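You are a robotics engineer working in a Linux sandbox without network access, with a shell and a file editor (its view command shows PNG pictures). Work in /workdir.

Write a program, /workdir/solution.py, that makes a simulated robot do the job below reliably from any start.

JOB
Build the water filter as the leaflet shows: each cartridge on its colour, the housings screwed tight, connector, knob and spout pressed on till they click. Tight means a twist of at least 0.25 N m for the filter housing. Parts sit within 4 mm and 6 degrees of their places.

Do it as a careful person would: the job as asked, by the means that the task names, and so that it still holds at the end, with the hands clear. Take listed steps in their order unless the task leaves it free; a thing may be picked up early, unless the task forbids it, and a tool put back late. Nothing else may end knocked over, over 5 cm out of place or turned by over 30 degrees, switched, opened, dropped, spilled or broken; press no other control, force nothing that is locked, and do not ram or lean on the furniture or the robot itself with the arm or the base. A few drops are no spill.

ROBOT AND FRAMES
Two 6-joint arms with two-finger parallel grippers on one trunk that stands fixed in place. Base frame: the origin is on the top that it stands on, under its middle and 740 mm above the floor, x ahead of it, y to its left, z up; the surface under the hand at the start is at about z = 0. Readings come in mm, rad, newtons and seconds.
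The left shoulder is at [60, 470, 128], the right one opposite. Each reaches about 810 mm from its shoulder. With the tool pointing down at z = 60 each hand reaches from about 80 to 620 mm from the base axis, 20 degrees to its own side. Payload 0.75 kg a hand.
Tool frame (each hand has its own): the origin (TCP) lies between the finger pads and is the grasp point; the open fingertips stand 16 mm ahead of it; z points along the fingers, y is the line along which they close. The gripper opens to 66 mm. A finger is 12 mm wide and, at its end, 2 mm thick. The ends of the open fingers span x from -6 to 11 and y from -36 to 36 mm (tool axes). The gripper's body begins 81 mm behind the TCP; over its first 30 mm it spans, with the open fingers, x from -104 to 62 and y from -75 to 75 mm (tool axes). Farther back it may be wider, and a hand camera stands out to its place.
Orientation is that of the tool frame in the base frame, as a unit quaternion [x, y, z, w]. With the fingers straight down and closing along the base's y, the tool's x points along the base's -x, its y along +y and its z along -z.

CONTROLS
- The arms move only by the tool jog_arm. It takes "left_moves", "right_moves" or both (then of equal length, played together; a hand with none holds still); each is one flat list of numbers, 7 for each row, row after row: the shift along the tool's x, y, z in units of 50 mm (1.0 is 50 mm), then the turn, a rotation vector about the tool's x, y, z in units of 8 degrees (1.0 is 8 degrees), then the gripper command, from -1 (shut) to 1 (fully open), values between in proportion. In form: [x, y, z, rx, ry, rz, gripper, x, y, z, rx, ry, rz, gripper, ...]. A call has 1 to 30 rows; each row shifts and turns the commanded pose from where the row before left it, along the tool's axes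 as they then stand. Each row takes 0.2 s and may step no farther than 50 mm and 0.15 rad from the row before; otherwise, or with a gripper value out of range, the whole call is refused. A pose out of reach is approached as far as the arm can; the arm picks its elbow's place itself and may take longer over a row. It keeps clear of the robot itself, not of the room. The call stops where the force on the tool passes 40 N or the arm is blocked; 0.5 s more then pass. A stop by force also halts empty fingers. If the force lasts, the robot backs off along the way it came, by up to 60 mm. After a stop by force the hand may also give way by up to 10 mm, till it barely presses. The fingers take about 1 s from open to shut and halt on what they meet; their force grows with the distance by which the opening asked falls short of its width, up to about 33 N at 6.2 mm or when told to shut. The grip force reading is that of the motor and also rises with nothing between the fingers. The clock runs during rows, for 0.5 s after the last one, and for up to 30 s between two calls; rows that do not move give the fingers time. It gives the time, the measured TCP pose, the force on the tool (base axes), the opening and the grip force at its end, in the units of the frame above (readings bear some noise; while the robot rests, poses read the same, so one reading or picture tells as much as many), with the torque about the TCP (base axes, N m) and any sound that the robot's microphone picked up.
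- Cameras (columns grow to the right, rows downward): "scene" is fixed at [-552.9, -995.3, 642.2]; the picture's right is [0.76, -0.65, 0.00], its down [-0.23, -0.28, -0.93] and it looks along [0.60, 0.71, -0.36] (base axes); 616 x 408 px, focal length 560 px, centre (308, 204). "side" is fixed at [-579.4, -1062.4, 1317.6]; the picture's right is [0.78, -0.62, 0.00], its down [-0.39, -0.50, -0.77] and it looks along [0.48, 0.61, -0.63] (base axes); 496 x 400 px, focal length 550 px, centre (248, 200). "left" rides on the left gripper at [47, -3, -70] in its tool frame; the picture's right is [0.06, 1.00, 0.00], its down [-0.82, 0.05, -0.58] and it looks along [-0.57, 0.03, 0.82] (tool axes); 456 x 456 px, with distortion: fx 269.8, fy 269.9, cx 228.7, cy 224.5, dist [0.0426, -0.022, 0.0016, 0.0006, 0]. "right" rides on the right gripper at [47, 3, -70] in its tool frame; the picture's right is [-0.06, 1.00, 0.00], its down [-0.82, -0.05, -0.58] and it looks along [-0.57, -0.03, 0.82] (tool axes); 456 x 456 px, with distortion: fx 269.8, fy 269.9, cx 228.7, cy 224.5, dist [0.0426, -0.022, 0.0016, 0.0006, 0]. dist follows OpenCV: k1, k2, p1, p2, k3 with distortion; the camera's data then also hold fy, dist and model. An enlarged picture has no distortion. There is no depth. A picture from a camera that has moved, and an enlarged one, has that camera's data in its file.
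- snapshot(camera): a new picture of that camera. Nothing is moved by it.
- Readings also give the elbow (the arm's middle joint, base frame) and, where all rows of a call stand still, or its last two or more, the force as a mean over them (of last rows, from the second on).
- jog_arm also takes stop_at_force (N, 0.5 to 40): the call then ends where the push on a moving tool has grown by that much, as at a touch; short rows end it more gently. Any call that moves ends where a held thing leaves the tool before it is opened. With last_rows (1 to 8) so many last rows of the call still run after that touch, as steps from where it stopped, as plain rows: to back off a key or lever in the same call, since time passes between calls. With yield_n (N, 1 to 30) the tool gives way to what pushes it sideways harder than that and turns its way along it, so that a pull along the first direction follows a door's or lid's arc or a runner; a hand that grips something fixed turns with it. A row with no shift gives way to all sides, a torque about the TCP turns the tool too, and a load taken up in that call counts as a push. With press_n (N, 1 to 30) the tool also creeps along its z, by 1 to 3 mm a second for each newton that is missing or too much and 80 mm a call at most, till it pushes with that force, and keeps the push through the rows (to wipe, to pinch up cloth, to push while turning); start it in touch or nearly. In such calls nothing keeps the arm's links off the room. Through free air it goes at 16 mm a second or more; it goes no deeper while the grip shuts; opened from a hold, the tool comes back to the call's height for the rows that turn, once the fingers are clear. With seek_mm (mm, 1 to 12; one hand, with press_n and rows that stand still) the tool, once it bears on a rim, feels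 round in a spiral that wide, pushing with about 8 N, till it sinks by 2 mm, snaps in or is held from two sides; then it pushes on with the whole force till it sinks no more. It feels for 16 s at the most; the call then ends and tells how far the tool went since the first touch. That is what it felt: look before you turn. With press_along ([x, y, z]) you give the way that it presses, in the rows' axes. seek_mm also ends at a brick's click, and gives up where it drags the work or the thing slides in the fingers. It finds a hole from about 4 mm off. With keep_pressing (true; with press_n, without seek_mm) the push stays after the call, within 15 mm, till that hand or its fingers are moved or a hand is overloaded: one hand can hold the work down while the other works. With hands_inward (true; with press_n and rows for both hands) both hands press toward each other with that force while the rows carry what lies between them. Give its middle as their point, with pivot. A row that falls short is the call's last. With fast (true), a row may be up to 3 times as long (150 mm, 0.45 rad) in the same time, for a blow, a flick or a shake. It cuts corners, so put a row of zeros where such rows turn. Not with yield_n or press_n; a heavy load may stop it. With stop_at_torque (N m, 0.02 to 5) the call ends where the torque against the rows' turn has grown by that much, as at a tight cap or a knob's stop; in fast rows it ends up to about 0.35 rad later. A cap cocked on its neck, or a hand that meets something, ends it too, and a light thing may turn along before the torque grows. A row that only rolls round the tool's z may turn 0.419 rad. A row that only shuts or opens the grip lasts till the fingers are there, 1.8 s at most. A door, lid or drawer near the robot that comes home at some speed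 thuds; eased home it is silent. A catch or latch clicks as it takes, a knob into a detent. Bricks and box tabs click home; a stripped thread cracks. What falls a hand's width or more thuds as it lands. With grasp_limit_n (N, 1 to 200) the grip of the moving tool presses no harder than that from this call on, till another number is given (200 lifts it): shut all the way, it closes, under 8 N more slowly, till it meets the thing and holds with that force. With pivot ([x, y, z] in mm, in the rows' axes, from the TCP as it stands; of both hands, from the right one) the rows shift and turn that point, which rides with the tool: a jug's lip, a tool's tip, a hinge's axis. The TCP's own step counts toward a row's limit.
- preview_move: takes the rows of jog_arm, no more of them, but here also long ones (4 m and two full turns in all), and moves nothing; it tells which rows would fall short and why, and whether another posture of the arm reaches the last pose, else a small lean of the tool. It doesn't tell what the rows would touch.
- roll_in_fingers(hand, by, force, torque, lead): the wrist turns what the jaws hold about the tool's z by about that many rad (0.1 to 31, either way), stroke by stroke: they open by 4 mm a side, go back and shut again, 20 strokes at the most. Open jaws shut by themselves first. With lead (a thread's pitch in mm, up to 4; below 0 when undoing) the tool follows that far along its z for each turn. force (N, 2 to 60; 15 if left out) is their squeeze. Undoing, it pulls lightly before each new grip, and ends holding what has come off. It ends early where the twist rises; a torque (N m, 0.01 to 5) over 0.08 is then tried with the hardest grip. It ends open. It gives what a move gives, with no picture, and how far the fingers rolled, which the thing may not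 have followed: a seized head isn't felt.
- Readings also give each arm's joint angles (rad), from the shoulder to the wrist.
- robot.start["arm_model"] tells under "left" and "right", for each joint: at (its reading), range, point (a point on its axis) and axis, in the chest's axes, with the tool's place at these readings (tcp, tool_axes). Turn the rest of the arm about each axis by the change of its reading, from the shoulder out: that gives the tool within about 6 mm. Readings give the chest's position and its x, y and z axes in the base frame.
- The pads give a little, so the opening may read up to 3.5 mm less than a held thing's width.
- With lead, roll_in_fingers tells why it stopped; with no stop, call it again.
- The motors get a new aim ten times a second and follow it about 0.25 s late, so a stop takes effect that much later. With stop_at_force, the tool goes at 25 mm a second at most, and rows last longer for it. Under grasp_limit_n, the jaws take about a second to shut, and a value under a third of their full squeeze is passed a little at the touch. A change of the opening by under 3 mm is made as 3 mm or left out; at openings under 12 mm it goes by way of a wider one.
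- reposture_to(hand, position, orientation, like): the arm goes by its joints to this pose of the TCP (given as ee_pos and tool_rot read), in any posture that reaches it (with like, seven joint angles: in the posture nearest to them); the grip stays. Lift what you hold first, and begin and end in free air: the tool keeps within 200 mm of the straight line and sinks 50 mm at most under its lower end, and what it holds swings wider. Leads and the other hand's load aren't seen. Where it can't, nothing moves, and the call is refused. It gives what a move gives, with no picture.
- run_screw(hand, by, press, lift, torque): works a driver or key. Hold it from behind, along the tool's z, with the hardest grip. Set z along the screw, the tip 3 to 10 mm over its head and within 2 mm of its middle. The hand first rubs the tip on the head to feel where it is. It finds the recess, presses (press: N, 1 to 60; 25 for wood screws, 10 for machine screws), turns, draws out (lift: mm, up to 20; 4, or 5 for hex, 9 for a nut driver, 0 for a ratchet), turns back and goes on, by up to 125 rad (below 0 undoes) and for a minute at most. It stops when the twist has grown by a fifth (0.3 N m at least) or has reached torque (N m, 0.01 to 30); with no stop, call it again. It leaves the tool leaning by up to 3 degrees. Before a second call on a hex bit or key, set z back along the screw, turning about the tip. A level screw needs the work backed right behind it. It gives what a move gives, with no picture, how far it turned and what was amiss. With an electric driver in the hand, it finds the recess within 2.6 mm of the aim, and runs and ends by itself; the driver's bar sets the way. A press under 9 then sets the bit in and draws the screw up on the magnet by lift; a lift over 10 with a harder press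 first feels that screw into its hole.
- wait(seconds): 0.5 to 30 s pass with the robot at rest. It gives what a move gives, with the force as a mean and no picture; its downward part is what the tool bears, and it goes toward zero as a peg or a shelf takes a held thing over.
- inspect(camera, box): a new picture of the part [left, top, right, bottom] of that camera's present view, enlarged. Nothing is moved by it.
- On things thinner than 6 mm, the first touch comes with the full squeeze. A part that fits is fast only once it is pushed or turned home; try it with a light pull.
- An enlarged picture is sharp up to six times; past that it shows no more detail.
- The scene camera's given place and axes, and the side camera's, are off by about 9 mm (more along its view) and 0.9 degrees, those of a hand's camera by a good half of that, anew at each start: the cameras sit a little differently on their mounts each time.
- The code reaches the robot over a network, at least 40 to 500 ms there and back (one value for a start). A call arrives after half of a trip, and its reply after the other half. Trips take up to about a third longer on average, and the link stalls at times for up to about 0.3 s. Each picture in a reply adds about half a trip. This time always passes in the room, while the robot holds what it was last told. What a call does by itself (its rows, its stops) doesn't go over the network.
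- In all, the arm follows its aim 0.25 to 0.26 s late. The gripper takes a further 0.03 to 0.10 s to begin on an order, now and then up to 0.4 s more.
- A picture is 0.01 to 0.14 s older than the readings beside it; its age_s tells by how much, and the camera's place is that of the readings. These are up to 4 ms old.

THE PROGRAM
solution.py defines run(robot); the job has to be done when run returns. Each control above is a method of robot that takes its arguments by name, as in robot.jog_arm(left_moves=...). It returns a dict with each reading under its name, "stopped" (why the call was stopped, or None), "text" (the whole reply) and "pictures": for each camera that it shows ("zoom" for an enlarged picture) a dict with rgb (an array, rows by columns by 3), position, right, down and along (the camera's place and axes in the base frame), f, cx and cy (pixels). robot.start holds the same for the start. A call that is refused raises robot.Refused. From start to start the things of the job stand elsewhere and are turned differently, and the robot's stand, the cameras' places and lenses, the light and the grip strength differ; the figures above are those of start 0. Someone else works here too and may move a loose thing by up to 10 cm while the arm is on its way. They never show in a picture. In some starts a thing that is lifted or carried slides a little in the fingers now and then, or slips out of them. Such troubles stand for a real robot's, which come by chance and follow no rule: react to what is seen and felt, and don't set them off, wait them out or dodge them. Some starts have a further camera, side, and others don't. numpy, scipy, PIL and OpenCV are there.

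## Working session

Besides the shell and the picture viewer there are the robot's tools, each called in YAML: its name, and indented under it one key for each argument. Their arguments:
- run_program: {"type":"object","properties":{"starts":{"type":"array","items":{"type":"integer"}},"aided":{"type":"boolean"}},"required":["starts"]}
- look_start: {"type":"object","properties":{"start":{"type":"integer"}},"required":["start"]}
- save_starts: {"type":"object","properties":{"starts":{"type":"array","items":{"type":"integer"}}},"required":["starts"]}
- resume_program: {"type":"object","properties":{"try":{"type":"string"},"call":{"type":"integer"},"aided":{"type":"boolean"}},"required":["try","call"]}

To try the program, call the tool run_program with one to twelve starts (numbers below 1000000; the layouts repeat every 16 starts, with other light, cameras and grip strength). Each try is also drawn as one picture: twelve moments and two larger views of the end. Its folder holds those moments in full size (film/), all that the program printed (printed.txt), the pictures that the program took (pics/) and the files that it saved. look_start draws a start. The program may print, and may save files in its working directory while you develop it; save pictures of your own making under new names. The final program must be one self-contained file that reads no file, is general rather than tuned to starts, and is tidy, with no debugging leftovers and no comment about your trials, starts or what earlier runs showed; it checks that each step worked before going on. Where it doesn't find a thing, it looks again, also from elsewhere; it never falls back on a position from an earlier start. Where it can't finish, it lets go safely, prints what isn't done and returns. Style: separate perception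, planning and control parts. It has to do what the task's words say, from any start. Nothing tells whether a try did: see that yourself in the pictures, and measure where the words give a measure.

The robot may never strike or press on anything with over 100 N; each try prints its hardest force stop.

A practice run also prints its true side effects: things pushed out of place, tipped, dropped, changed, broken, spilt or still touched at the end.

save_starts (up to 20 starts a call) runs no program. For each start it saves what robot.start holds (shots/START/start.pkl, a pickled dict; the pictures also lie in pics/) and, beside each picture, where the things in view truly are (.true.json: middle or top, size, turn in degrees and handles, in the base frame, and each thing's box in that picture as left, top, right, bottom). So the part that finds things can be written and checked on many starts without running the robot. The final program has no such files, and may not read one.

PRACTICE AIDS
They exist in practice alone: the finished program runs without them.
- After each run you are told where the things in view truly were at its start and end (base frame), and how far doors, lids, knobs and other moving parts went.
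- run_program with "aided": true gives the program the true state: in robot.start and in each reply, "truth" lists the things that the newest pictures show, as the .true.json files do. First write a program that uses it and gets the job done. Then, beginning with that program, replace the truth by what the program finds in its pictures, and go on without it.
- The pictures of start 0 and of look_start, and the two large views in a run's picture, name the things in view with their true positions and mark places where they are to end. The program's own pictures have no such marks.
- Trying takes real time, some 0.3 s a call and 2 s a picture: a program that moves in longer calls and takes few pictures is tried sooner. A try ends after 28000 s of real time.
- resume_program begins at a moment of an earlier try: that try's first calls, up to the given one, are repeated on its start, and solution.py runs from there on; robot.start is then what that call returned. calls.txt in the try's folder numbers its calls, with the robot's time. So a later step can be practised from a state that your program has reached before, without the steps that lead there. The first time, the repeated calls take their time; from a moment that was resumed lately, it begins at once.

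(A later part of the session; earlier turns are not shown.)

```bash
cd /workdir; cat src/j_job.py src/i_workcell.py
```

```text
# ======================================================================
# Control: the job
# ======================================================================

ATTEMPTS = 7
RING_TILT = 8 * DEG
# A part that is a little off its seat slides in under this push (N), and doesn't yet slip in the fingers.
PROBE = 14.0
TIGHT, WRIST_TRAVEL = 0.4, 2.8
# Where to try a seat: along the camera's line of sight, where it is least sure, and across it.
SEARCH_OFFSETS = [(0, 0), (1.7, 0), (-1.7, 0), (0, 1.3), (0, -1.3), (3.4, 0), (-3.4, 0)]


class Job:
    """Takes the parts to their places, one step of the leaflet after the other."""

    def __init__(self, robot):
        self.robot = robot
        self.cell = Workcell(robot)
        self.scene = self.cell.scene
        self.arm = self.cell.arms[0]
        self.last_seen = None
        self.failures = []
        self.screwed = 0.0

    def persist(self, action, step):
        """Repeat the action, setting things right after each trouble, till it says that it is done."""
        for _ in range(ATTEMPTS):
            try:
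                if action(step):
                    return
            except Trouble as trouble:
                print(f"{step.kind.name}: {trouble}")
                self.recover()
        raise Trouble(f"the {step.kind.name} didn't get into its place")

    def fit(self, step):
        """Take a part for the step to the base, or else to a place from which that can be done."""
        if not self.scene.of_kind(step.kind) or self.last_seen is not None:
            self.cell.search(step.kind, self.last_seen)
            self.last_seen = None
        if not self.scene.of_kind(step.kind):
            raise Trouble("there is none to be seen")
        transfer = plan_step(self.cell.linkages, self.scene, step, self.failures)
        self.failures.append(transfer)
        self.pick(transfer)
        if transfer.table_pose is not None:
            self.set_down(transfer.table_pose)
            self.failures.pop()
            return False
        self.insert(step)
        if step.clicks:
            self.scene.mount(step, step.home)
        return step.clicks or self.check(step, step.let_go if step.kind is HOUSING else step.home)

    def approach(self, transfer):
        """Bring the open fingers around the thing, correcting by what the camera sees on the way."""
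        arm = self.arm = self.cell.arm_of(transfer.linkage)
        thing, grip = transfer.thing, transfer.grip
        planned = thing.pose = thing.pose @ transfer.turn
        arm.jaws = jaw_opening(grip)
        self.cell.go(arm, arm.linkage.readings_for(planned @ grip.tool @ shift(z=-STANDOFF)))
        if not track(self.scene, thing, arm.view(), False):
            self.lose(thing)
        moved = difference(thing.pose @ grip.tool, planned @ grip.tool)
        if np.linalg.norm(moved[:3]) > 22 or np.linalg.norm(moved[3:]) > 20 * DEG:
            self.failures.clear()
            raise Trouble("it isn't where it was")
        stroke = Stroke(arm, (thing.pose @ grip.tool)[:3, 2], thing.pose @ grip.tool, PADS)
        if stroke.run_to(38, 16, within=2.5):
            if not track(self.scene, thing, arm.view(thing.middle, 1.5 * thing.kind.size + 20), True):
                stroke.back_out(STANDOFF)
                self.lose(thing)
            stroke.goal = thing.pose @ grip.tool
            stroke.run_to(0, 7, 8, within=1.2)
        if stroke.push > 4:
            stroke.relax(2)
        if stroke.left > min(0.6 * grip.width, 8):
            stroke.back_out(STANDOFF)
            raise Trouble("the fingers met something on their way")
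        return stroke

    def lose(self, thing):
        self.scene.things.remove(thing)
        self.last_seen = thing.middle
        self.failures.clear()
        raise Trouble("it has gone from its place")

    def pick(self, transfer):
        thing, grip = transfer.thing, transfer.grip
        stroke = self.approach(transfer)
        arm = self.arm
        held = inverse(arm.tool) @ thing.pose
        arm.set_jaws(0)
        if abs(arm.opening + 0.8 - grip.width) > min(4.5, 0.45 * grip.width):
            arm.set_jaws(jaw_opening(grip))
            stroke.back_out(STANDOFF)
            raise Trouble("the fingers didn't close on it")
        self.scene.things.remove(thing)
        arm.load = Load(thing.kind, grip, shift(y=-(held @ grip.tool)[1, 3]) @ held)
        if not Stroke(arm, UP, shift(z=LIFT) @ arm.tool, held[:3, 3]).leave(7):
            raise Trouble("it doesn't come free")

    def hover(self, part_pose, heights):
        """Carry the part over a pose, which it gives back turned as suits the hand."""
        arm, obstacles = self.arm, self.scene.obstacles()
        part_pose = best_turn(arm.linkage, arm.load, part_pose, obstacles, heights[-1])
        self.cell.go(arm, highest_hover(arm.linkage, part_pose @ inverse(arm.load.pose), heights, arm.balls(), obstacles))
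        return part_pose

    def release(self, stroke):
        arm, grip = self.arm, self.arm.load.grip
        if stroke.push > 3:
            stroke.relax(2)
        arm.load = None
        arm.set_jaws(jaw_opening(grip))
        self.withdraw()

    def withdraw(self, distance=STANDOFF):
        arm = self.arm
        Stroke(arm, -arm.tool[:3, 2], arm.tool @ shift(z=-distance), PADS).leave(8)

    def set_down(self, table_pose):
        arm, load = self.arm, self.arm.load
        table_pose = self.hover(table_pose, [LIFT])
        track_load(self.scene, arm.view(), load)
        table_pose = aligned(load.kind, table_pose, arm.tool @ load.pose)
        stroke = Stroke(arm, -UP, table_pose @ inverse(load.pose), carry(load.pose, load.kind.middle))
        stroke.run_to(7, 10)
        stroke.run_to(-9, 2.5, 6, is_guided=True)
        self.scene.things.append(Thing(load.kind, table_pose))
        self.release(stroke)

    def sight(self, step, is_close):
        """See how the base stands and how the part sits in the fingers; False if the base isn't where it was."""
        arm, scene = self.arm, self.scene
        seat = carry(scene.base.pose @ step.pose(step.mouth), [0, 0, 10])
        view = arm.view(seat, 110 if step.kind in (KNOB, CONNECTOR, SPOUT) else 150) if is_close else arm.view()
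        sees_base = track_base(scene, view, arm.load, seat if is_close else None)
        track_load(scene, view, arm.load)
        return sees_base

    def seat_goal(self, step, offset=(0, 0)):
        """The pose of the tool that has the part where it is to be let go."""
        arm, load = self.arm, self.arm.load
        seat = aligned(step.kind, self.scene.base.pose @ step.pose(step.let_go), arm.tool @ load.pose)
        across = unit(arm.tool[:3, 1] * [1, 1, 0])
        seat[:3, 3] += offset[0] * np.cross(across, UP) + offset[1] * across
        if step.kind is RING:
            wall = load.grip.tool[1, 3]
            seat = seat @ shift(y=wall + 0.8 * np.sign(wall)) @ about(0, np.sign(wall) * RING_TILT) @ shift(y=-wall)
        return seat @ inverse(load.pose)

    def insert(self, step):
        arm, scene = self.arm, self.scene
        depth, free = step.mouth - step.let_go, step.clear - step.let_go
        heights = [free + more for more in (70, 45) if sees_seat(arm.linkage, step, arm.load.grip, step.clear + more)]
        for _ in range(2):
            self.hover(scene.base.pose @ step.pose(step.let_go), heights + [free + HOVER])
            if self.sight(step, False):
                break
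            self.cell.find_base()
        else:
            raise Trouble("it can't be made out over its place")
        stroke = Stroke(arm, -scene.base.pose[:3, 2], self.seat_goal(step), arm.load.pose[:3, 3])
        if step.kind is HOUSING and not (stroke.run_to(free + 6, 14, within=1.5) and stroke.run_to(depth + 25, 12, 9)):
            stroke.back_out(free + HOVER)
            raise Trouble("it doesn't pass over the cartridge")
        for offset in SEARCH_OFFSETS:
            stroke.run_to(depth + (16 if step.kind is RING else 10), 14, within=1.5)
            self.sight(step, True)
            stroke.goal, stroke.point = self.seat_goal(step, offset), arm.load.pose[:3, 3]
            if self.enter(step, stroke):
                return self.release(stroke)
            stroke.back_out(depth + 18)
        stroke.back_out(free + HOVER)
        raise Trouble("it doesn't go into its place")

    def enter(self, step, stroke):
        """Lead the part from just over its seat to where it is let go; False if it sticks on the way."""
        depth = step.mouth - step.let_go
        if step.kind is RING:
            stroke.run_to(7, 2.5, 7, within=0.6)
            stroke.run_to(0, 2, 6, within=0.6)
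            return stroke.left < 3
        self.arm.has_clicked = False
        stroke.run_to(depth + 3, 2.5, 7, within=0.7)
        stroke.run_to(depth - 3, 2, 4)
        if not stroke.run_to(max(0.4 * depth, 2.5), 2.5, min(step.push, PROBE), is_guided=True):
            return self.arm.has_clicked
        stroke.press(step.push)
        return self.arm.has_clicked if step.clicks else stroke.left < 3.5

    def check(self, step, height):
        """Look whether the part sits at that height in its place. If it is near but not in it, it counts as loose."""
        scene, kind = self.scene, step.kind
        middle, size = carry(scene.base.pose @ step.pose(height), kind.middle), 1.3 * kind.size + 70
        for look in range(3):
            views = self.cell.views_around(middle, look, size)[-1:] if look else [self.arm.view(middle, size)]
            scene.mount(step, height)
            for view in views:
                track_base(scene, view, None, None if look else middle)
            scene.mount(step, None)
            offset = seated_pose(scene, step, views, height)
            if is_seated(offset):
                scene.mount(step, height)
                return True
            if offset is not None and look:
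                scene.things.append(Thing(kind, scene.base.pose @ step.pose(height) @ offset))
                return False
        self.last_seen = middle
        return False

    def tighten(self, step):
        """Take the housing from above and screw it down till it is tight."""
        scene = self.scene
        linkage, tool = plan_screwing(self.cell.linkages, scene.base.pose @ step.pose(step.let_go), scene.obstacles())
        arm = self.arm = self.cell.arm_of(linkage)
        place = inverse(scene.base.pose) @ tool
        arm.jaws = FULL_OPENING
        self.cell.go(arm, highest_hover(linkage, tool, [70, 45], arm.balls(), scene.obstacles()))
        if not track_base(scene, arm.view(), None):
            self.cell.find_base()
            return False
        stroke = Stroke(arm, -scene.base.pose[:3, 2], scene.base.pose @ place, np.zeros(3))
        if not (stroke.run_to(33, 12, within=1.5) and stroke.run_to(0, 8, 8, within=0.8)):
            raise Trouble("the fingers don't get around it")
        is_tight = self.screw()
        arm.roll(0.0, 0.4)
        self.withdraw(60)
        if is_tight and self.screwed > THREAD_LENGTH - 2.5:
            scene.mount(step, step.home)
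            return True
        return is_tight and self.check(step, step.home)

    def screw(self):
        """Turn the housing stroke by stroke: briskly down its thread, slowly where it may get tight. Ends open."""
        arm = self.arm
        for _ in range(6):
            arm.roll(-WRIST_TRAVEL, 0.4)
            arm.set_jaws(0)
            if abs(arm.opening - SCREWING_GRIP.width) > 5:
                raise Trouble("the fingers didn't close on it")
            is_tight = False
            while arm.aim[5] < WRIST_TRAVEL - 0.01 and not is_tight:
                start, brisk = arm.aim[5], THREAD_LENGTH - 2.0 - self.screwed
                span = min(WRIST_TRAVEL - start, np.clip(brisk, 1.4, 2.8))
                is_tight = arm.twist(start + span, 0.3 if brisk >= span else 0.05, TIGHT)
                self.screwed += arm.aim[5] - start
                if not is_tight:
                    arm.nudge(np.zeros(3), -UP * THREAD_PITCH * span / (2 * np.pi))
            arm.set_jaws(FULL_OPENING)
            if is_tight:
                arm.renew_aim(arm.joints)
                return True
        return False

    def recover(self):
        """Get the hand into free air, and what it still holds onto the table."""
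        arm = self.arm
        for _ in range(3):
            try:
                if arm.load and not arm.is_holding:
                    arm.load, self.last_seen = None, carry(arm.tool, PADS)
                if not arm.load:
                    arm.set_jaws(max(arm.jaws, 30))
                if min(clearances(arm.linkage, arm.joints, arm.balls(), self.scene.obstacles())) < 25:
                    Stroke(arm, UP, shift(z=LIFT) @ arm.tool, PADS).leave(7)
                if arm.load:
                    self.set_down(plan_put_away(arm.linkage, arm.load, arm.tool, self.scene.obstacles()))
                return
            except Trouble as trouble:
                print(trouble)

    def do(self, step):
        self.failures, self.screwed = [], 0.0
        self.persist(self.fit, step)
        if step.kind is HOUSING:
            self.persist(self.tighten, step)

    def finish(self):
        """Let go of what is still held, and take the hands out of the way."""
        if self.arm.load:
            self.recover()
        for arm in sorted(self.cell.arms, key=lambda arm: arm is not self.arm):
            try:
                self.cell.park(arm)
            except Trouble as trouble:
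                print(trouble)


def run(robot):
    job, to_do = Job(robot), list(STEPS)
    try:
        job.cell.survey()
        while to_do:
            job.do(to_do[0])
            to_do.pop(0)
    except Trouble as trouble:
        print(f"Given up: {trouble}.")
    job.finish()
    print("Not done: " + ", ".join(step.kind.name for step in to_do) if to_do else "The filter is built.")


# ======================================================================
# Control: both arms, and looking about
# ======================================================================


class Workcell:
    """Moves one arm at a time clear of everything, and keeps the scene up to date."""

    def __init__(self, robot):
        self.arms = [Arm(robot, side) for side in SHOULDERS]
        self.linkages = [arm.linkage for arm in self.arms]
        self.scene = Scene()
        self.parked = set()

    def arm_of(self, linkage):
        return self.arms[self.linkages.index(linkage)]

    def other(self, arm):
        return self.arms[1 - self.arms.index(arm)]

    def nearest_arms(self, place):
        return sorted(self.arms, key=lambda arm: np.linalg.norm(place - arm.linkage.shoulder))

    def travel(self, arm, joints):
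        other = self.other(arm)
        obstacles = self.scene.obstacles() + arm_hull(other.linkage, other.joints)
        arm.follow(plan_route(arm.linkage, arm.joints, joints, arm.balls(), obstacles)[1:])

    def park(self, arm):
        if arm not in self.parked:
            self.travel(arm, parking_posture(arm.linkage))
            self.parked.add(arm)

    def go(self, arm, joints):
        self.park(self.other(arm))
        self.parked.discard(arm)
        self.travel(arm, joints)

    def views_from(self, arm, postures, target=None, size=None):
        """Views from those of the postures that the arm can get to."""
        for posture in postures:
            try:
                self.go(arm, posture)
            except Trouble:
                if arm.load and not arm.is_holding:
                    raise
            else:
                yield arm.view(target, size)

    def views_around(self, target, count, size=None, distances=(280, 350), elevations=(50, 65, 80)):
        """Views of a place from several sides, by the arm that holds a part or else the nearest that can."""
        for arm in [arm for arm in self.arms if arm.load] or self.nearest_arms(target):
            postures = looking_postures(arm.linkage, target, distances, elevations, count, arm.balls(),
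                                        self.scene.obstacles(), [s for s in self.scene.hulls() if distance_to([s], target) > 0])
            if len(postures):
                return list(self.views_from(arm, postures, target if size else None, size))
        return []

    def survey(self):
        """Look over the table, calibrate the arms, and find the job's things."""
        scene = self.scene
        views = [arm.view() for arm in self.arms]
        for arm in self.arms:
            self.park(arm)
        for arm in self.arms:
            views += self.views_from(arm, survey_postures(arm.linkage))
        views += self.calibrate(views)
        for view in views:
            view.locate()
        scene.explore(views)
        if any(scene.missing(kind) > 0 for kinds in SEARCH_ORDER for kind in kinds):
            views = list(self.sweep())
            scene.explore(views)
        for holder in scene.of_kind(HOLDER):
            scene.seek([SPOUT], self.views_around(holder.middle + 70 * UP, 3, 260, (300, 350), (45, 55, 70)))
        scene.fence_off()

    def calibrate(self, views):
        """Find the base, and calibrate both arms on it. Gives the views that this took."""
        calibration, more = Calibration(self.linkages), []
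        calibration.begin(views[::-1])
        for arm in self.arms[::-1]:
            for distances in ((290, 360, 450), (320, 400)):
                target = carry(calibration.base, SLAB_TOP * UP)
                for view in self.views_from(arm, calibration_postures(arm.linkage, target, distances, self.scene.obstacles())):
                    calibration.use(view)
                    more.append(view)
                if len(calibration.sightings[arm.linkage]) >= 7:
                    break
            if len(calibration.sightings[arm.linkage]) < 4:
                raise Trouble(f"the {arm.side} hand doesn't see the base well enough")
            arm.linkage.calibrated = True
        self.scene.base.pose = calibration.base
        self.scene.things.append(self.scene.base)
        return more

    def sweep(self):
        """Views of the whole table, piece by piece."""
        for row, y in enumerate(np.linspace(-420, 560, 6)):
            for x in (170, 430)[::1 - 2 * (row % 2)]:
                yield from self.views_around(np.array([x, y, 20.0]), 1, distances=(330, 400), elevations=(65, 80))

    def search(self, kind, near):
        """Look for a part that is missing: around the place, if there is one, and then all over the table."""
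        if near is not None:
            views = self.views_around(np.r_[near[:2], 20.0], 3)
            self.scene.seek([kind], views, near[:2] + [[-190], [190]])
        if self.scene.missing(kind) > 0:
            self.scene.seek([kind], list(self.sweep()))

    def find_base(self):
        """Look for the base from farther off."""
        base = self.scene.base
        for view in self.views_around(carry(base.pose, SLAB_TOP * UP), 3, distances=(360, 430)):
            load = next((arm.load for arm in self.arms if arm.load), None)
            if refind_base(self.scene, view, load):
                return
        raise Trouble("the base isn't to be seen")
```

```bash
cd /workdir; cat src/h_arm_control.py src/f_tracking.py src/f_scene.py
```

```text
# ======================================================================
# Control: one arm
# ======================================================================


class Arm:
    """Moves one arm, and keeps its latest readings and the posture that it was last told to take."""

    def __init__(self, robot, side):
        self.robot, self.side = robot, side
        reading = self.read_pose(robot.start)
        self.linkage = Linkage(side, inverse(reading) @ picture_pose(self.fresh_picture()))
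        self.has_clicked = False
        self.take(robot.start)
        self.aim, self.aim_is_known = self.joints, False
        self.jaws = self.opening
        self.load = None

    def read_pose(self, reply):
        return pose(Rotation.from_quat(reply[f"{self.side}_tool_rot"]).as_matrix(), reply[f"{self.side}_ee_pos"])

    def take(self, reply):
        self.joints = self.linkage.solve(self.read_pose(reply))
        self.force = np.array(reply[f"{self.side}_wrist_force"])
        self.opening = reply[f"{self.side}_gripper_width"]
        self.has_clicked |= any(sound in str(reply.get("heard")) for sound in ("snap", "click"))

    @property
    def tool(self):
        return self.linkage.true_tool(self.joints)

    @property
    def is_holding(self):
        return self.load is not None and self.opening > min(0.5 * self.load.grip.width, 5.0)

    def balls(self):
        """Balls around the hand and what it holds."""
        held = [surface_balls(placed(self.load.kind.hull, self.load.pose))] if self.load else []
        return np.vstack([hand_balls(self.opening), *held])

    def fresh_picture(self):
        return self.robot.snapshot(camera=self.side)["pictures"][self.side]

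    def view(self, target=None, size=None):
        """A new picture; with a target, one that is enlarged to about that size (mm) around it."""
        return self.as_view(self.fresh_picture() if target is None else self.enlarged(target, size))

    def enlarged(self, target, size):
        x, y, depth = carry(inverse(self.tool @ self.linkage.camera_mount()), target)
        depth = max(depth, 30.0)
        half = np.clip(135 * size / depth, 45, 228)
        centre = np.clip(228 + 270 * np.array([x, y]) / depth, half, 456 - half)
        box = [int(v) for v in (*(centre - half), *(centre + half))]
        return self.robot.inspect(camera=self.side, box=box)["pictures"]["zoom"]

    def as_view(self, picture):
        joints = self.linkage.solve(picture_pose(picture) @ inverse(self.linkage.mount))
        return View(picture, self.linkage, joints, self.opening)

    def play(self, postures, **options):
        """Run through the postures, a row each."""
        poses = self.linkage.forward(np.vstack([self.aim, postures]))
        steps = inverse(poses[:-1]) @ poses[1:]
        rows = np.c_[steps[:, :3, 3] / 50, turn_vector(steps[:, :3, :3]) / (8 * DEG),
                     np.full(len(steps), min(2 * self.jaws / FULL_OPENING - 1, 1.0))].round(7)
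        for first in range(0, len(rows), 30):
            try:
                reply = self.robot.jog_arm(**{f"{self.side}_moves": rows[first:first + 30].ravel().tolist()}, **options)
            except self.robot.Refused as refusal:
                raise Trouble(f"the {self.side} arm refused a move: {refusal}")
            self.take(reply)
            self.aim = postures[first:first + 30][-1]
            if reply["stopped"]:
                self.aim, self.aim_is_known = self.joints, False
                raise Trouble(f"the {self.side} arm stopped: {reply['stopped']}")
            if self.load and not self.is_holding:
                raise Trouble(f"the {self.load.kind.name} slipped out of the fingers")

    def renew_aim(self, joints):
        """Go to a posture by an absolute command, after which the aim is known again."""
        tool = self.linkage.forward(joints)
        like = np.insert(joints * JOINT_SIGNS[self.side], 2, 0.0)
        try:
            self.take(self.robot.reposture_to(hand=self.side, position=tool[:3, 3].tolist(), like=like.tolist(),
                                              orientation=Rotation.from_matrix(tool[:3, :3]).as_quat().tolist()))
            self.aim, self.aim_is_known = joints, True
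        except self.robot.Refused:
            self.aim = self.joints

    def follow(self, waypoints):
        """Travel through free air and come to rest."""
        postures = between(self.linkage, [self.aim, *waypoints], 42, 0.135)
        self.play(np.vstack([postures, postures[-1]]))
        strayed = difference(self.linkage.forward(self.joints), self.linkage.forward(self.aim))
        if not self.aim_is_known or np.linalg.norm(strayed[:3]) > 22 or np.abs(self.joints - self.aim).max() > 0.3:
            self.renew_aim(self.aim)

    def roll(self, to, pace, **options):
        """Turn the last joint alone, to that angle."""
        postures = np.tile(self.aim, (int(abs(to - self.aim[5]) / pace) + 1, 1))
        postures[:, 5] = np.linspace(self.aim[5], to, len(postures) + 1)[1:]
        self.play(postures, **options)

    def twist(self, to, pace, torque):
        """Roll to that angle; True if the torque against it ends the roll first."""
        try:
            self.roll(to, pace, stop_at_torque=torque)
        except Trouble as trouble:
            if "torque grew" not in str(trouble):
                raise
            return True
        return False

    def set_jaws(self, opening):
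        self.jaws = opening
        self.play(self.aim[None])

    def nudge(self, point, way, rotation=(0, 0, 0)):
        """Shift the aim, and turn it about the point (tool frame)."""
        aimed = self.linkage.true_tool(self.aim)
        axes = turn(rotation) @ aimed[:3, :3]
        target = pose(axes, carry(aimed, point) + way - axes @ point)
        change = self.linkage.readings_for(target) - self.linkage.readings_for(aimed)
        if not np.abs(change).max() < 0.7:
            raise Trouble("the arm is at the end of its reach")
        self.play(between(self.linkage, [self.aim, self.aim + change], 42, 0.135))


class Stroke:
    """Leads a point of the tool along a straight line to its goal, step by step, and feels what it meets.

    Friction in the joints reads as force and makes the tool trail its aim, so each step corrects the
    last, and the force counts from what it was in free motion.
    """

    def __init__(self, arm, along, goal, point):
        self.arm, self.along, self.goal, self.point = arm, along, goal, np.asarray(point, float)
        self.free_forces, self.free_lag = [], np.zeros(6)

    @property
    def error(self):
        return carry(self.goal, self.point) - carry(self.arm.tool, self.point)

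    @property
    def left(self):
        return self.error @ self.along

    @property
    def aside(self):
        return self.error - self.left * self.along

    @property
    def push(self):
        free = np.median(self.free_forces[-5:]) if len(self.free_forces) > 1 else 14.0
        return -self.arm.force @ self.along - free

    def step(self, advance, is_guided=False):
        """Go on and correct the course; where the part is guided by its seat, only a gross error."""
        aside, twist = self.aside, difference(self.goal, self.arm.tool)[3:]
        off, angle, left = np.linalg.norm(aside), np.linalg.norm(twist), self.left
        sideways = unit(aside) * (0.4 * max(off - 1.2, 0) if is_guided else 0.8 * off)
        turning = unit(twist) * min(0.7 * angle, 0.1) * (angle > (2.0 if is_guided else 0.5) * DEG)
        self.arm.nudge(self.point, sideways + advance * self.along, turning)
        if left - self.left > max(0.65 * advance, 0.8) and self.push < 4:
            self.free_forces.append(-self.arm.force @ self.along)
            self.free_lag = self.arm.aim - self.arm.joints

    def run_to(self, end, pace, limit=12.0, within=np.inf, is_guided=False):
        """Go on till `end` mm are left and the point is so near its line. False if the push passes the limit first."""
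        patience = 6
        for _ in range(70):
            remaining = self.left - end
            if self.push > limit:
                return False
            if remaining < 0.7 and (np.linalg.norm(self.aside) < within or not patience):
                return True
            patience -= remaining < 0.7
            self.step(np.clip(0.55 * remaining, 1.5, pace) * (remaining >= 0.7), is_guided)
        raise Trouble("the arm doesn't follow its aim")

    def press(self, limit):
        """Push on until there is a click, or the push passes the limit."""
        for _ in range(40):
            if self.arm.has_clicked or self.push > limit or self.left < -8:
                return
            self.step(2.0, is_guided=True)

    def relax(self, back=0.0):
        """Take the push off, and draw the aim back by so much more."""
        eased = self.arm.linkage.true_tool(self.arm.joints + self.free_lag)
        self.arm.play(between(self.arm.linkage, [self.arm.aim, self.arm.linkage.readings_for(
            shift(*-back * self.along) @ eased)], 42, 0.135))

    def leave(self, pace):
        """Go to a goal in free air, gently at first. False if something holds the tool back."""
        whole = self.left
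        for _ in range(20):
            if self.left < 4 or self.push > 18:
                break
            self.step(min(self.left, pace + 0.8 * max(whole - self.left, 0)))
        return self.left < 4

    def back_out(self, distance):
        """Return along the line till so much is left."""
        return Stroke(self.arm, -self.along, shift(*-distance * self.along) @ self.goal, self.point).leave(7)


# ======================================================================
# Perception: following things from close by
# ======================================================================

FAR_OFF, NEARBY, CLOSE = (20, 14, 10, 7, 4, 2, 1.5), (10, 7, 4, 2, 1.5), (5, 3, 2, 1.5, 1)


@dataclass(eq=False)
class Load:
    """A part in the fingers, with its pose in the tool's frame."""
    kind: Kind
    grip: Grip
    pose: np.ndarray


def aligned(kind, frame, like):
    """The pose of a round thing, turned about its own axis to be most like the other."""
    if not kind.is_round:
        return frame
    r = frame[:3, :3].T @ like[:3, :3]
    return frame @ about(2, np.arctan2(r[1, 0] - r[0, 1], r[0, 0] + r[1, 1]))


def local_slack(kind, frame, shift_mm):
    """How far a resting thing may seem from the pose to an arm that sees it from a new posture."""
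    upright_and_round = kind.is_round and abs(frame[2, 2]) > 0.9
    tilt = 2.0 if kind is SPOUT else 0.6
    return slack((shift_mm, shift_mm, min(shift_mm, 2.5)), (tilt, tilt, 0.01 if upright_and_round else shift_mm),
                 pivot=frame[:3, :3] @ kind.middle)


def track(scene, thing, view, is_close):
    """Update the thing's pose from a view of it; False if it isn't about where it was."""
    kind, others = thing.kind, scene.shapes(thing)
    if is_close:
        fits = [judge(kind, [view], thing.pose, local_slack(kind, thing.pose, 2), others, CLOSE)]
    else:
        starts = [thing.pose] + [guess for rest in kind.rests if kind is not SPOUT for guess in guesses(
            kind, rest, [view], thing.middle[:2] + [[-35], [35]], scene.hulls(thing, *scene.of_kind(BOARD)), 1)]
        fits = [judge(kind, [view], start, local_slack(kind, start, 7), others, FAR_OFF if k == 0 else NEARBY)
                for k, start in enumerate(starts)]
    best = max(fits, key=lambda fit: fit.merit + 0.05 * (fit is fits[0]))
    if best.merit < 0.8 * LEAST_MERIT[kind]:
        return False
    thing.pose = aligned(kind, best.pose, thing.pose)
    return True


def track_base(scene, view, load, seat=None):
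    """Update the base's pose from a view past the load, or a close one of a seat; False if it isn't about where it was."""
    base = scene.base
    others = scene.shapes(base) + (placed(load.kind.shape, view.tool @ load.pose) if load else [])
    if seat is not None:
        prior = slack(2, 0.4, pivot=seat - base.pose[:3, 3]) + keep_depth(view, seat, base.pose, 0.2)
        fit = judge(base.kind, [view], base.pose, prior, others, CLOSE)
    else:
        level = flat(*base.pose[:2, 3], heading(base.pose))
        fit = max((judge(base.kind, [view], level, slack((8, 8, 3), (0.7, 0.7, 2)), others, reaches)
                   for reaches in (FAR_OFF, NEARBY)), key=lambda fit: fit.score)
    if fit.score < (0.5 if seat is None else 0.4) or fit.likeness < 0.3:
        return False
    base.pose = fit.pose
    return True


def refind_base(scene, view, load):
    """Update the pose of a base that may have been moved; False if the view doesn't show it."""
    base = scene.base
    others = scene.shapes(base) + (placed(load.kind.shape, view.tool @ load.pose) if load else [])
    starts = [flat(*base.pose[:2, 3], heading(base.pose))] + guesses(
        BASE, BASE.rests[0], [view], base.pose[:2, 3] + [[-130], [130]], FURNITURE, 3)
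    best = max((judge(base.kind, [view], start, slack((15, 15, 3), (0.7, 0.7, 6)), others, FAR_OFF) for start in starts),
               key=lambda fit: fit.merit)
    if best.score < 0.55 or best.likeness < 0.35:
        return False
    base.pose = best.pose
    return True


def track_load(scene, view, load):
    """Update how the part sits in the fingers, where it may slide, and turn about their closing line.

    Its distance from the camera is hard to see, and is kept unless the part is seen to have moved.
    """
    pads = carry(load.grip.tool, PADS)
    turns = np.array([4, 5, 3] if load.kind is RING else [1.5, 5, 1.5 if load.kind.is_round else 4])
    middle, held = carry(load.pose, pads), view.tool @ load.pose

    def fit_from(angle, scale, reaches, more=0):
        guess = view.tool @ shift(*middle) @ about(1, angle * DEG) @ shift(*-middle) @ load.pose
        prior = slack(scale * np.array([3, 1.5, 3]), scale * turns, view.tool[:3, :3], guess[:3, :3] @ pads)
        return fit_shape([view], load.kind.shape, guess, prior + more, scene.shapes(), reaches)

    best = fit_from(0, 0.3, CLOSE, keep_depth(view, held[:3, 3], held, 0.08))
    moved = np.linalg.norm(carry(best.pose, pads) - carry(held, pads))
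    if best.score < 0.5 or moved > 1.5 or angle_between(best.pose[:3, 2], held[:3, 2]) > 3 * DEG:
        free = max([fit_from(0, 1, NEARBY)] + [fit_from(angle, 1.5, FAR_OFF) for angle in (0, -12, 12, -25, 25)],
                   key=lambda fit: fit.score)
        best = free if free.score > best.score + 0.1 else best
    if best.score < 0.38:
        return False
    load.pose = inverse(view.tool) @ best.pose
    return True


def seated_pose(scene, step, views, height):
    """Where the step's part is, in the frame of its seat at that height; None if it isn't about there."""
    seat, kind = scene.base.pose @ step.pose(height), step.kind
    starts = [np.eye(4), shift(z=step.mouth - height)]
    if kind is RING:
        starts += [about(2, angle) @ shift(-7, 0, 12) @ about(1, -25 * DEG) @ about(2, -angle) for angle in np.arange(6) * 60 * DEG]
    fits = [judge(kind, views, seat @ start, slack((2, 2, 4), (4, 4, 0.01 if kind.is_round else 6), seat[:3, :3]),
                  scene.shapes(), NEARBY) for start in starts]
    best = max(fits, key=lambda fit: fit.merit + 0.03 * (fit is fits[0]))
    return inverse(seat) @ best.pose if best.merit > 0.7 * LEAST_MERIT[kind] else None


def is_seated(offset):
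    return offset is not None and np.linalg.norm(offset[:3, 3]) < 3.5 and angle_between(offset[:3, 2], UP) < 5 * DEG


# ======================================================================
# Perception: what stands where
# ======================================================================

# Kinds that look alike are sought together. The plainest come first, and hide from the later ones.
SEARCH_ORDER = [[RING], [BOARD], [HOLDER], list(CARTRIDGES.values()), [HOUSING], [CONNECTOR], [KNOB]]
LEAST_MERIT = {RING: 0.18, BOARD: 0.2, HOLDER: 0.2, HOUSING: 0.16, CONNECTOR: 0.18, KNOB: 0.38, SPOUT: 0.2,
               BASE: 0.3, **{kind: 0.4 for kind in CARTRIDGES.values()}}
WALL = block([715, -1200, 0], [900, 1200, 1200], WHITE)
AROUND_POLE = tube(54, 0, 150, BLACK)


@dataclass(eq=False)
class Thing:
    kind: Kind
    pose: np.ndarray

    @property
    def shape(self):
        return placed(self.kind.shape, self.pose)

    @property
    def hull(self):
        return placed(self.kind.hull, self.pose)

    @property
    def middle(self):
        return carry(self.pose, self.kind.middle)


def unexplored(low, high):
    """Room for whatever may stand on the table between these values of y."""
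    return [block([-60, low, 0], [760, high, 175], BLACK), block([440, low, 0], [760, high, 280], BLACK)]


class Scene:
    """The things on the table. Mounted parts count as part of the base."""

    def __init__(self):
        self.base = Thing(BASE, None)
        self.things = []
        self.mounted = {}
        self.fences = unexplored(-1000, 1000)

    def of_kind(self, kind):
        return [thing for thing in self.things if thing.kind is kind]

    def missing(self, kind):
        count = len(self.of_kind(kind)) + sum(step.kind is kind for step in self.mounted)
        return (3 if kind in (RING, HOUSING) else 1) - count

    def shapes(self, *without):
        return FURNITURE + [s for thing in self.things if thing not in without for s in thing.shape]

    def hulls(self, *without):
        return FURNITURE + [s for thing in self.things if thing not in without for s in thing.hull]

    def obstacles(self, *without):
        return self.hulls(*without) + self.fences + [WALL, AROUND_POLE]

    def mount(self, step, height):
        """Note that the step's part sits at that height on the base, or with None that it doesn't."""
        self.mounted.pop(step, None)
        if height is not None:
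            self.mounted[step] = Thing(step.kind, step.pose(height))
        parts = self.mounted.values()
        self.base.kind = replace(BASE, shape=BASE.shape + [s for part in parts for s in part.shape],
                                 hull=BASE.hull + [s for part in parts for s in part.hull])

    def accept(self, found):
        """Add those of the (kind, fit) pairs that are clear enough, still missing and not inside another thing."""
        old, new = self.hulls(), []
        for kind, fit in sorted(found, key=lambda pair: -pair[1].merit):
            points = carry(fit.pose, surface_points(kind.hull))
            has_room = distance_to(old, points).min() > -4 and distance_to(new, points).min() > 5
            has_room &= all(np.linalg.norm(other.middle - points.mean(0)) > 18 for other in self.of_kind(kind))
            if fit.merit > LEAST_MERIT[kind] and self.missing(kind) > 0 and has_room:
                self.things.append(Thing(kind, fit.pose))
                new += self.things[-1].hull
        return bool(new)

    def seek(self, kinds, views, region=WHOLE_TABLE):
        if SPOUT in kinds and self.missing(SPOUT) > 0:
            self.seek_spout_in_holder(views)
        while any(self.missing(kind) > 0 for kind in kinds):
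            carriers = self.of_kind(BOARD) if RING in kinds else self.of_kind(RING) if BOARD in kinds else []
            found = [(kind, fit) for kind in kinds if self.missing(kind) > 0 for fit in
                     candidates(kind, views, self.shapes(), self.hulls(*carriers), region, 4 if kind.size > 70 else 9)]
            if not self.accept(found):
                break

    def seek_spout_in_holder(self, views):
        for holder in self.of_kind(HOLDER):
            places = [holder.pose @ about(2, side) @ SPOUT_IN_HOLDER for side in (0, np.pi)]
            fits = []
            for place, yaw in itertools.product(places, np.arange(0, 360, 15) * DEG):
                guess = place @ about(2, yaw) @ about(1, 2 * DEG)
                best_views = views_of(SPOUT, guess, views, self.shapes(), 4)
                fits.append(fit_shape(best_views, SPOUT.shape, guess, slack(2, (2, 2, 10)), self.shapes(), (5, 3, 1.5)))
            best = max(fits, key=lambda fit: fit.score)
            if best.score > 0.4:
                self.things.append(Thing(SPOUT, best.pose))

    def seek_leaflet(self, views):
        fits = [judge(LEAFLET, views_of(LEAFLET, guess, views, [], 6), guess, slack((25, 25, 1), (0.5, 0.5, 4)),
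                      self.shapes(), (20, 14, 10, 7, 4, 2)) for guess in
                guesses(LEAFLET_FOOT, LEAFLET_FOOT.rests[0], views, np.array([[380, -450], [650, 450]]), self.hulls(), 4)]
        best = max(fits, key=lambda fit: fit.merit, default=Fit(None))
        if best.score > 0.5:
            self.things.append(Thing(LEAFLET, best.pose))

    def explore(self, views):
        """Find what is still missing, but for the spout, which takes a closer look."""
        if not self.of_kind(LEAFLET):
            self.seek_leaflet(views)
        for kinds in SEARCH_ORDER:
            self.seek(kinds, views)

    def fence_off(self):
        """Keep the arms off the table to both sides of the job's things."""
        ys = [thing.middle[1] for thing in self.things]
        right, left = min(min(ys), -250), max(max(ys), 400)
        self.fences = [block([170, -1000, 0], [760, right - 100, 32], BLACK), block([-60, left + 100, 0], [760, 1000, 32], BLACK),
                       *placed(unexplored(-1000, right - 230), shift(230)), *unexplored(left + 230, 1000)]
        if not self.of_kind(LEAFLET):
            self.fences.append(block([500, -250, 0], [760, 400, 270], PAPER))
```

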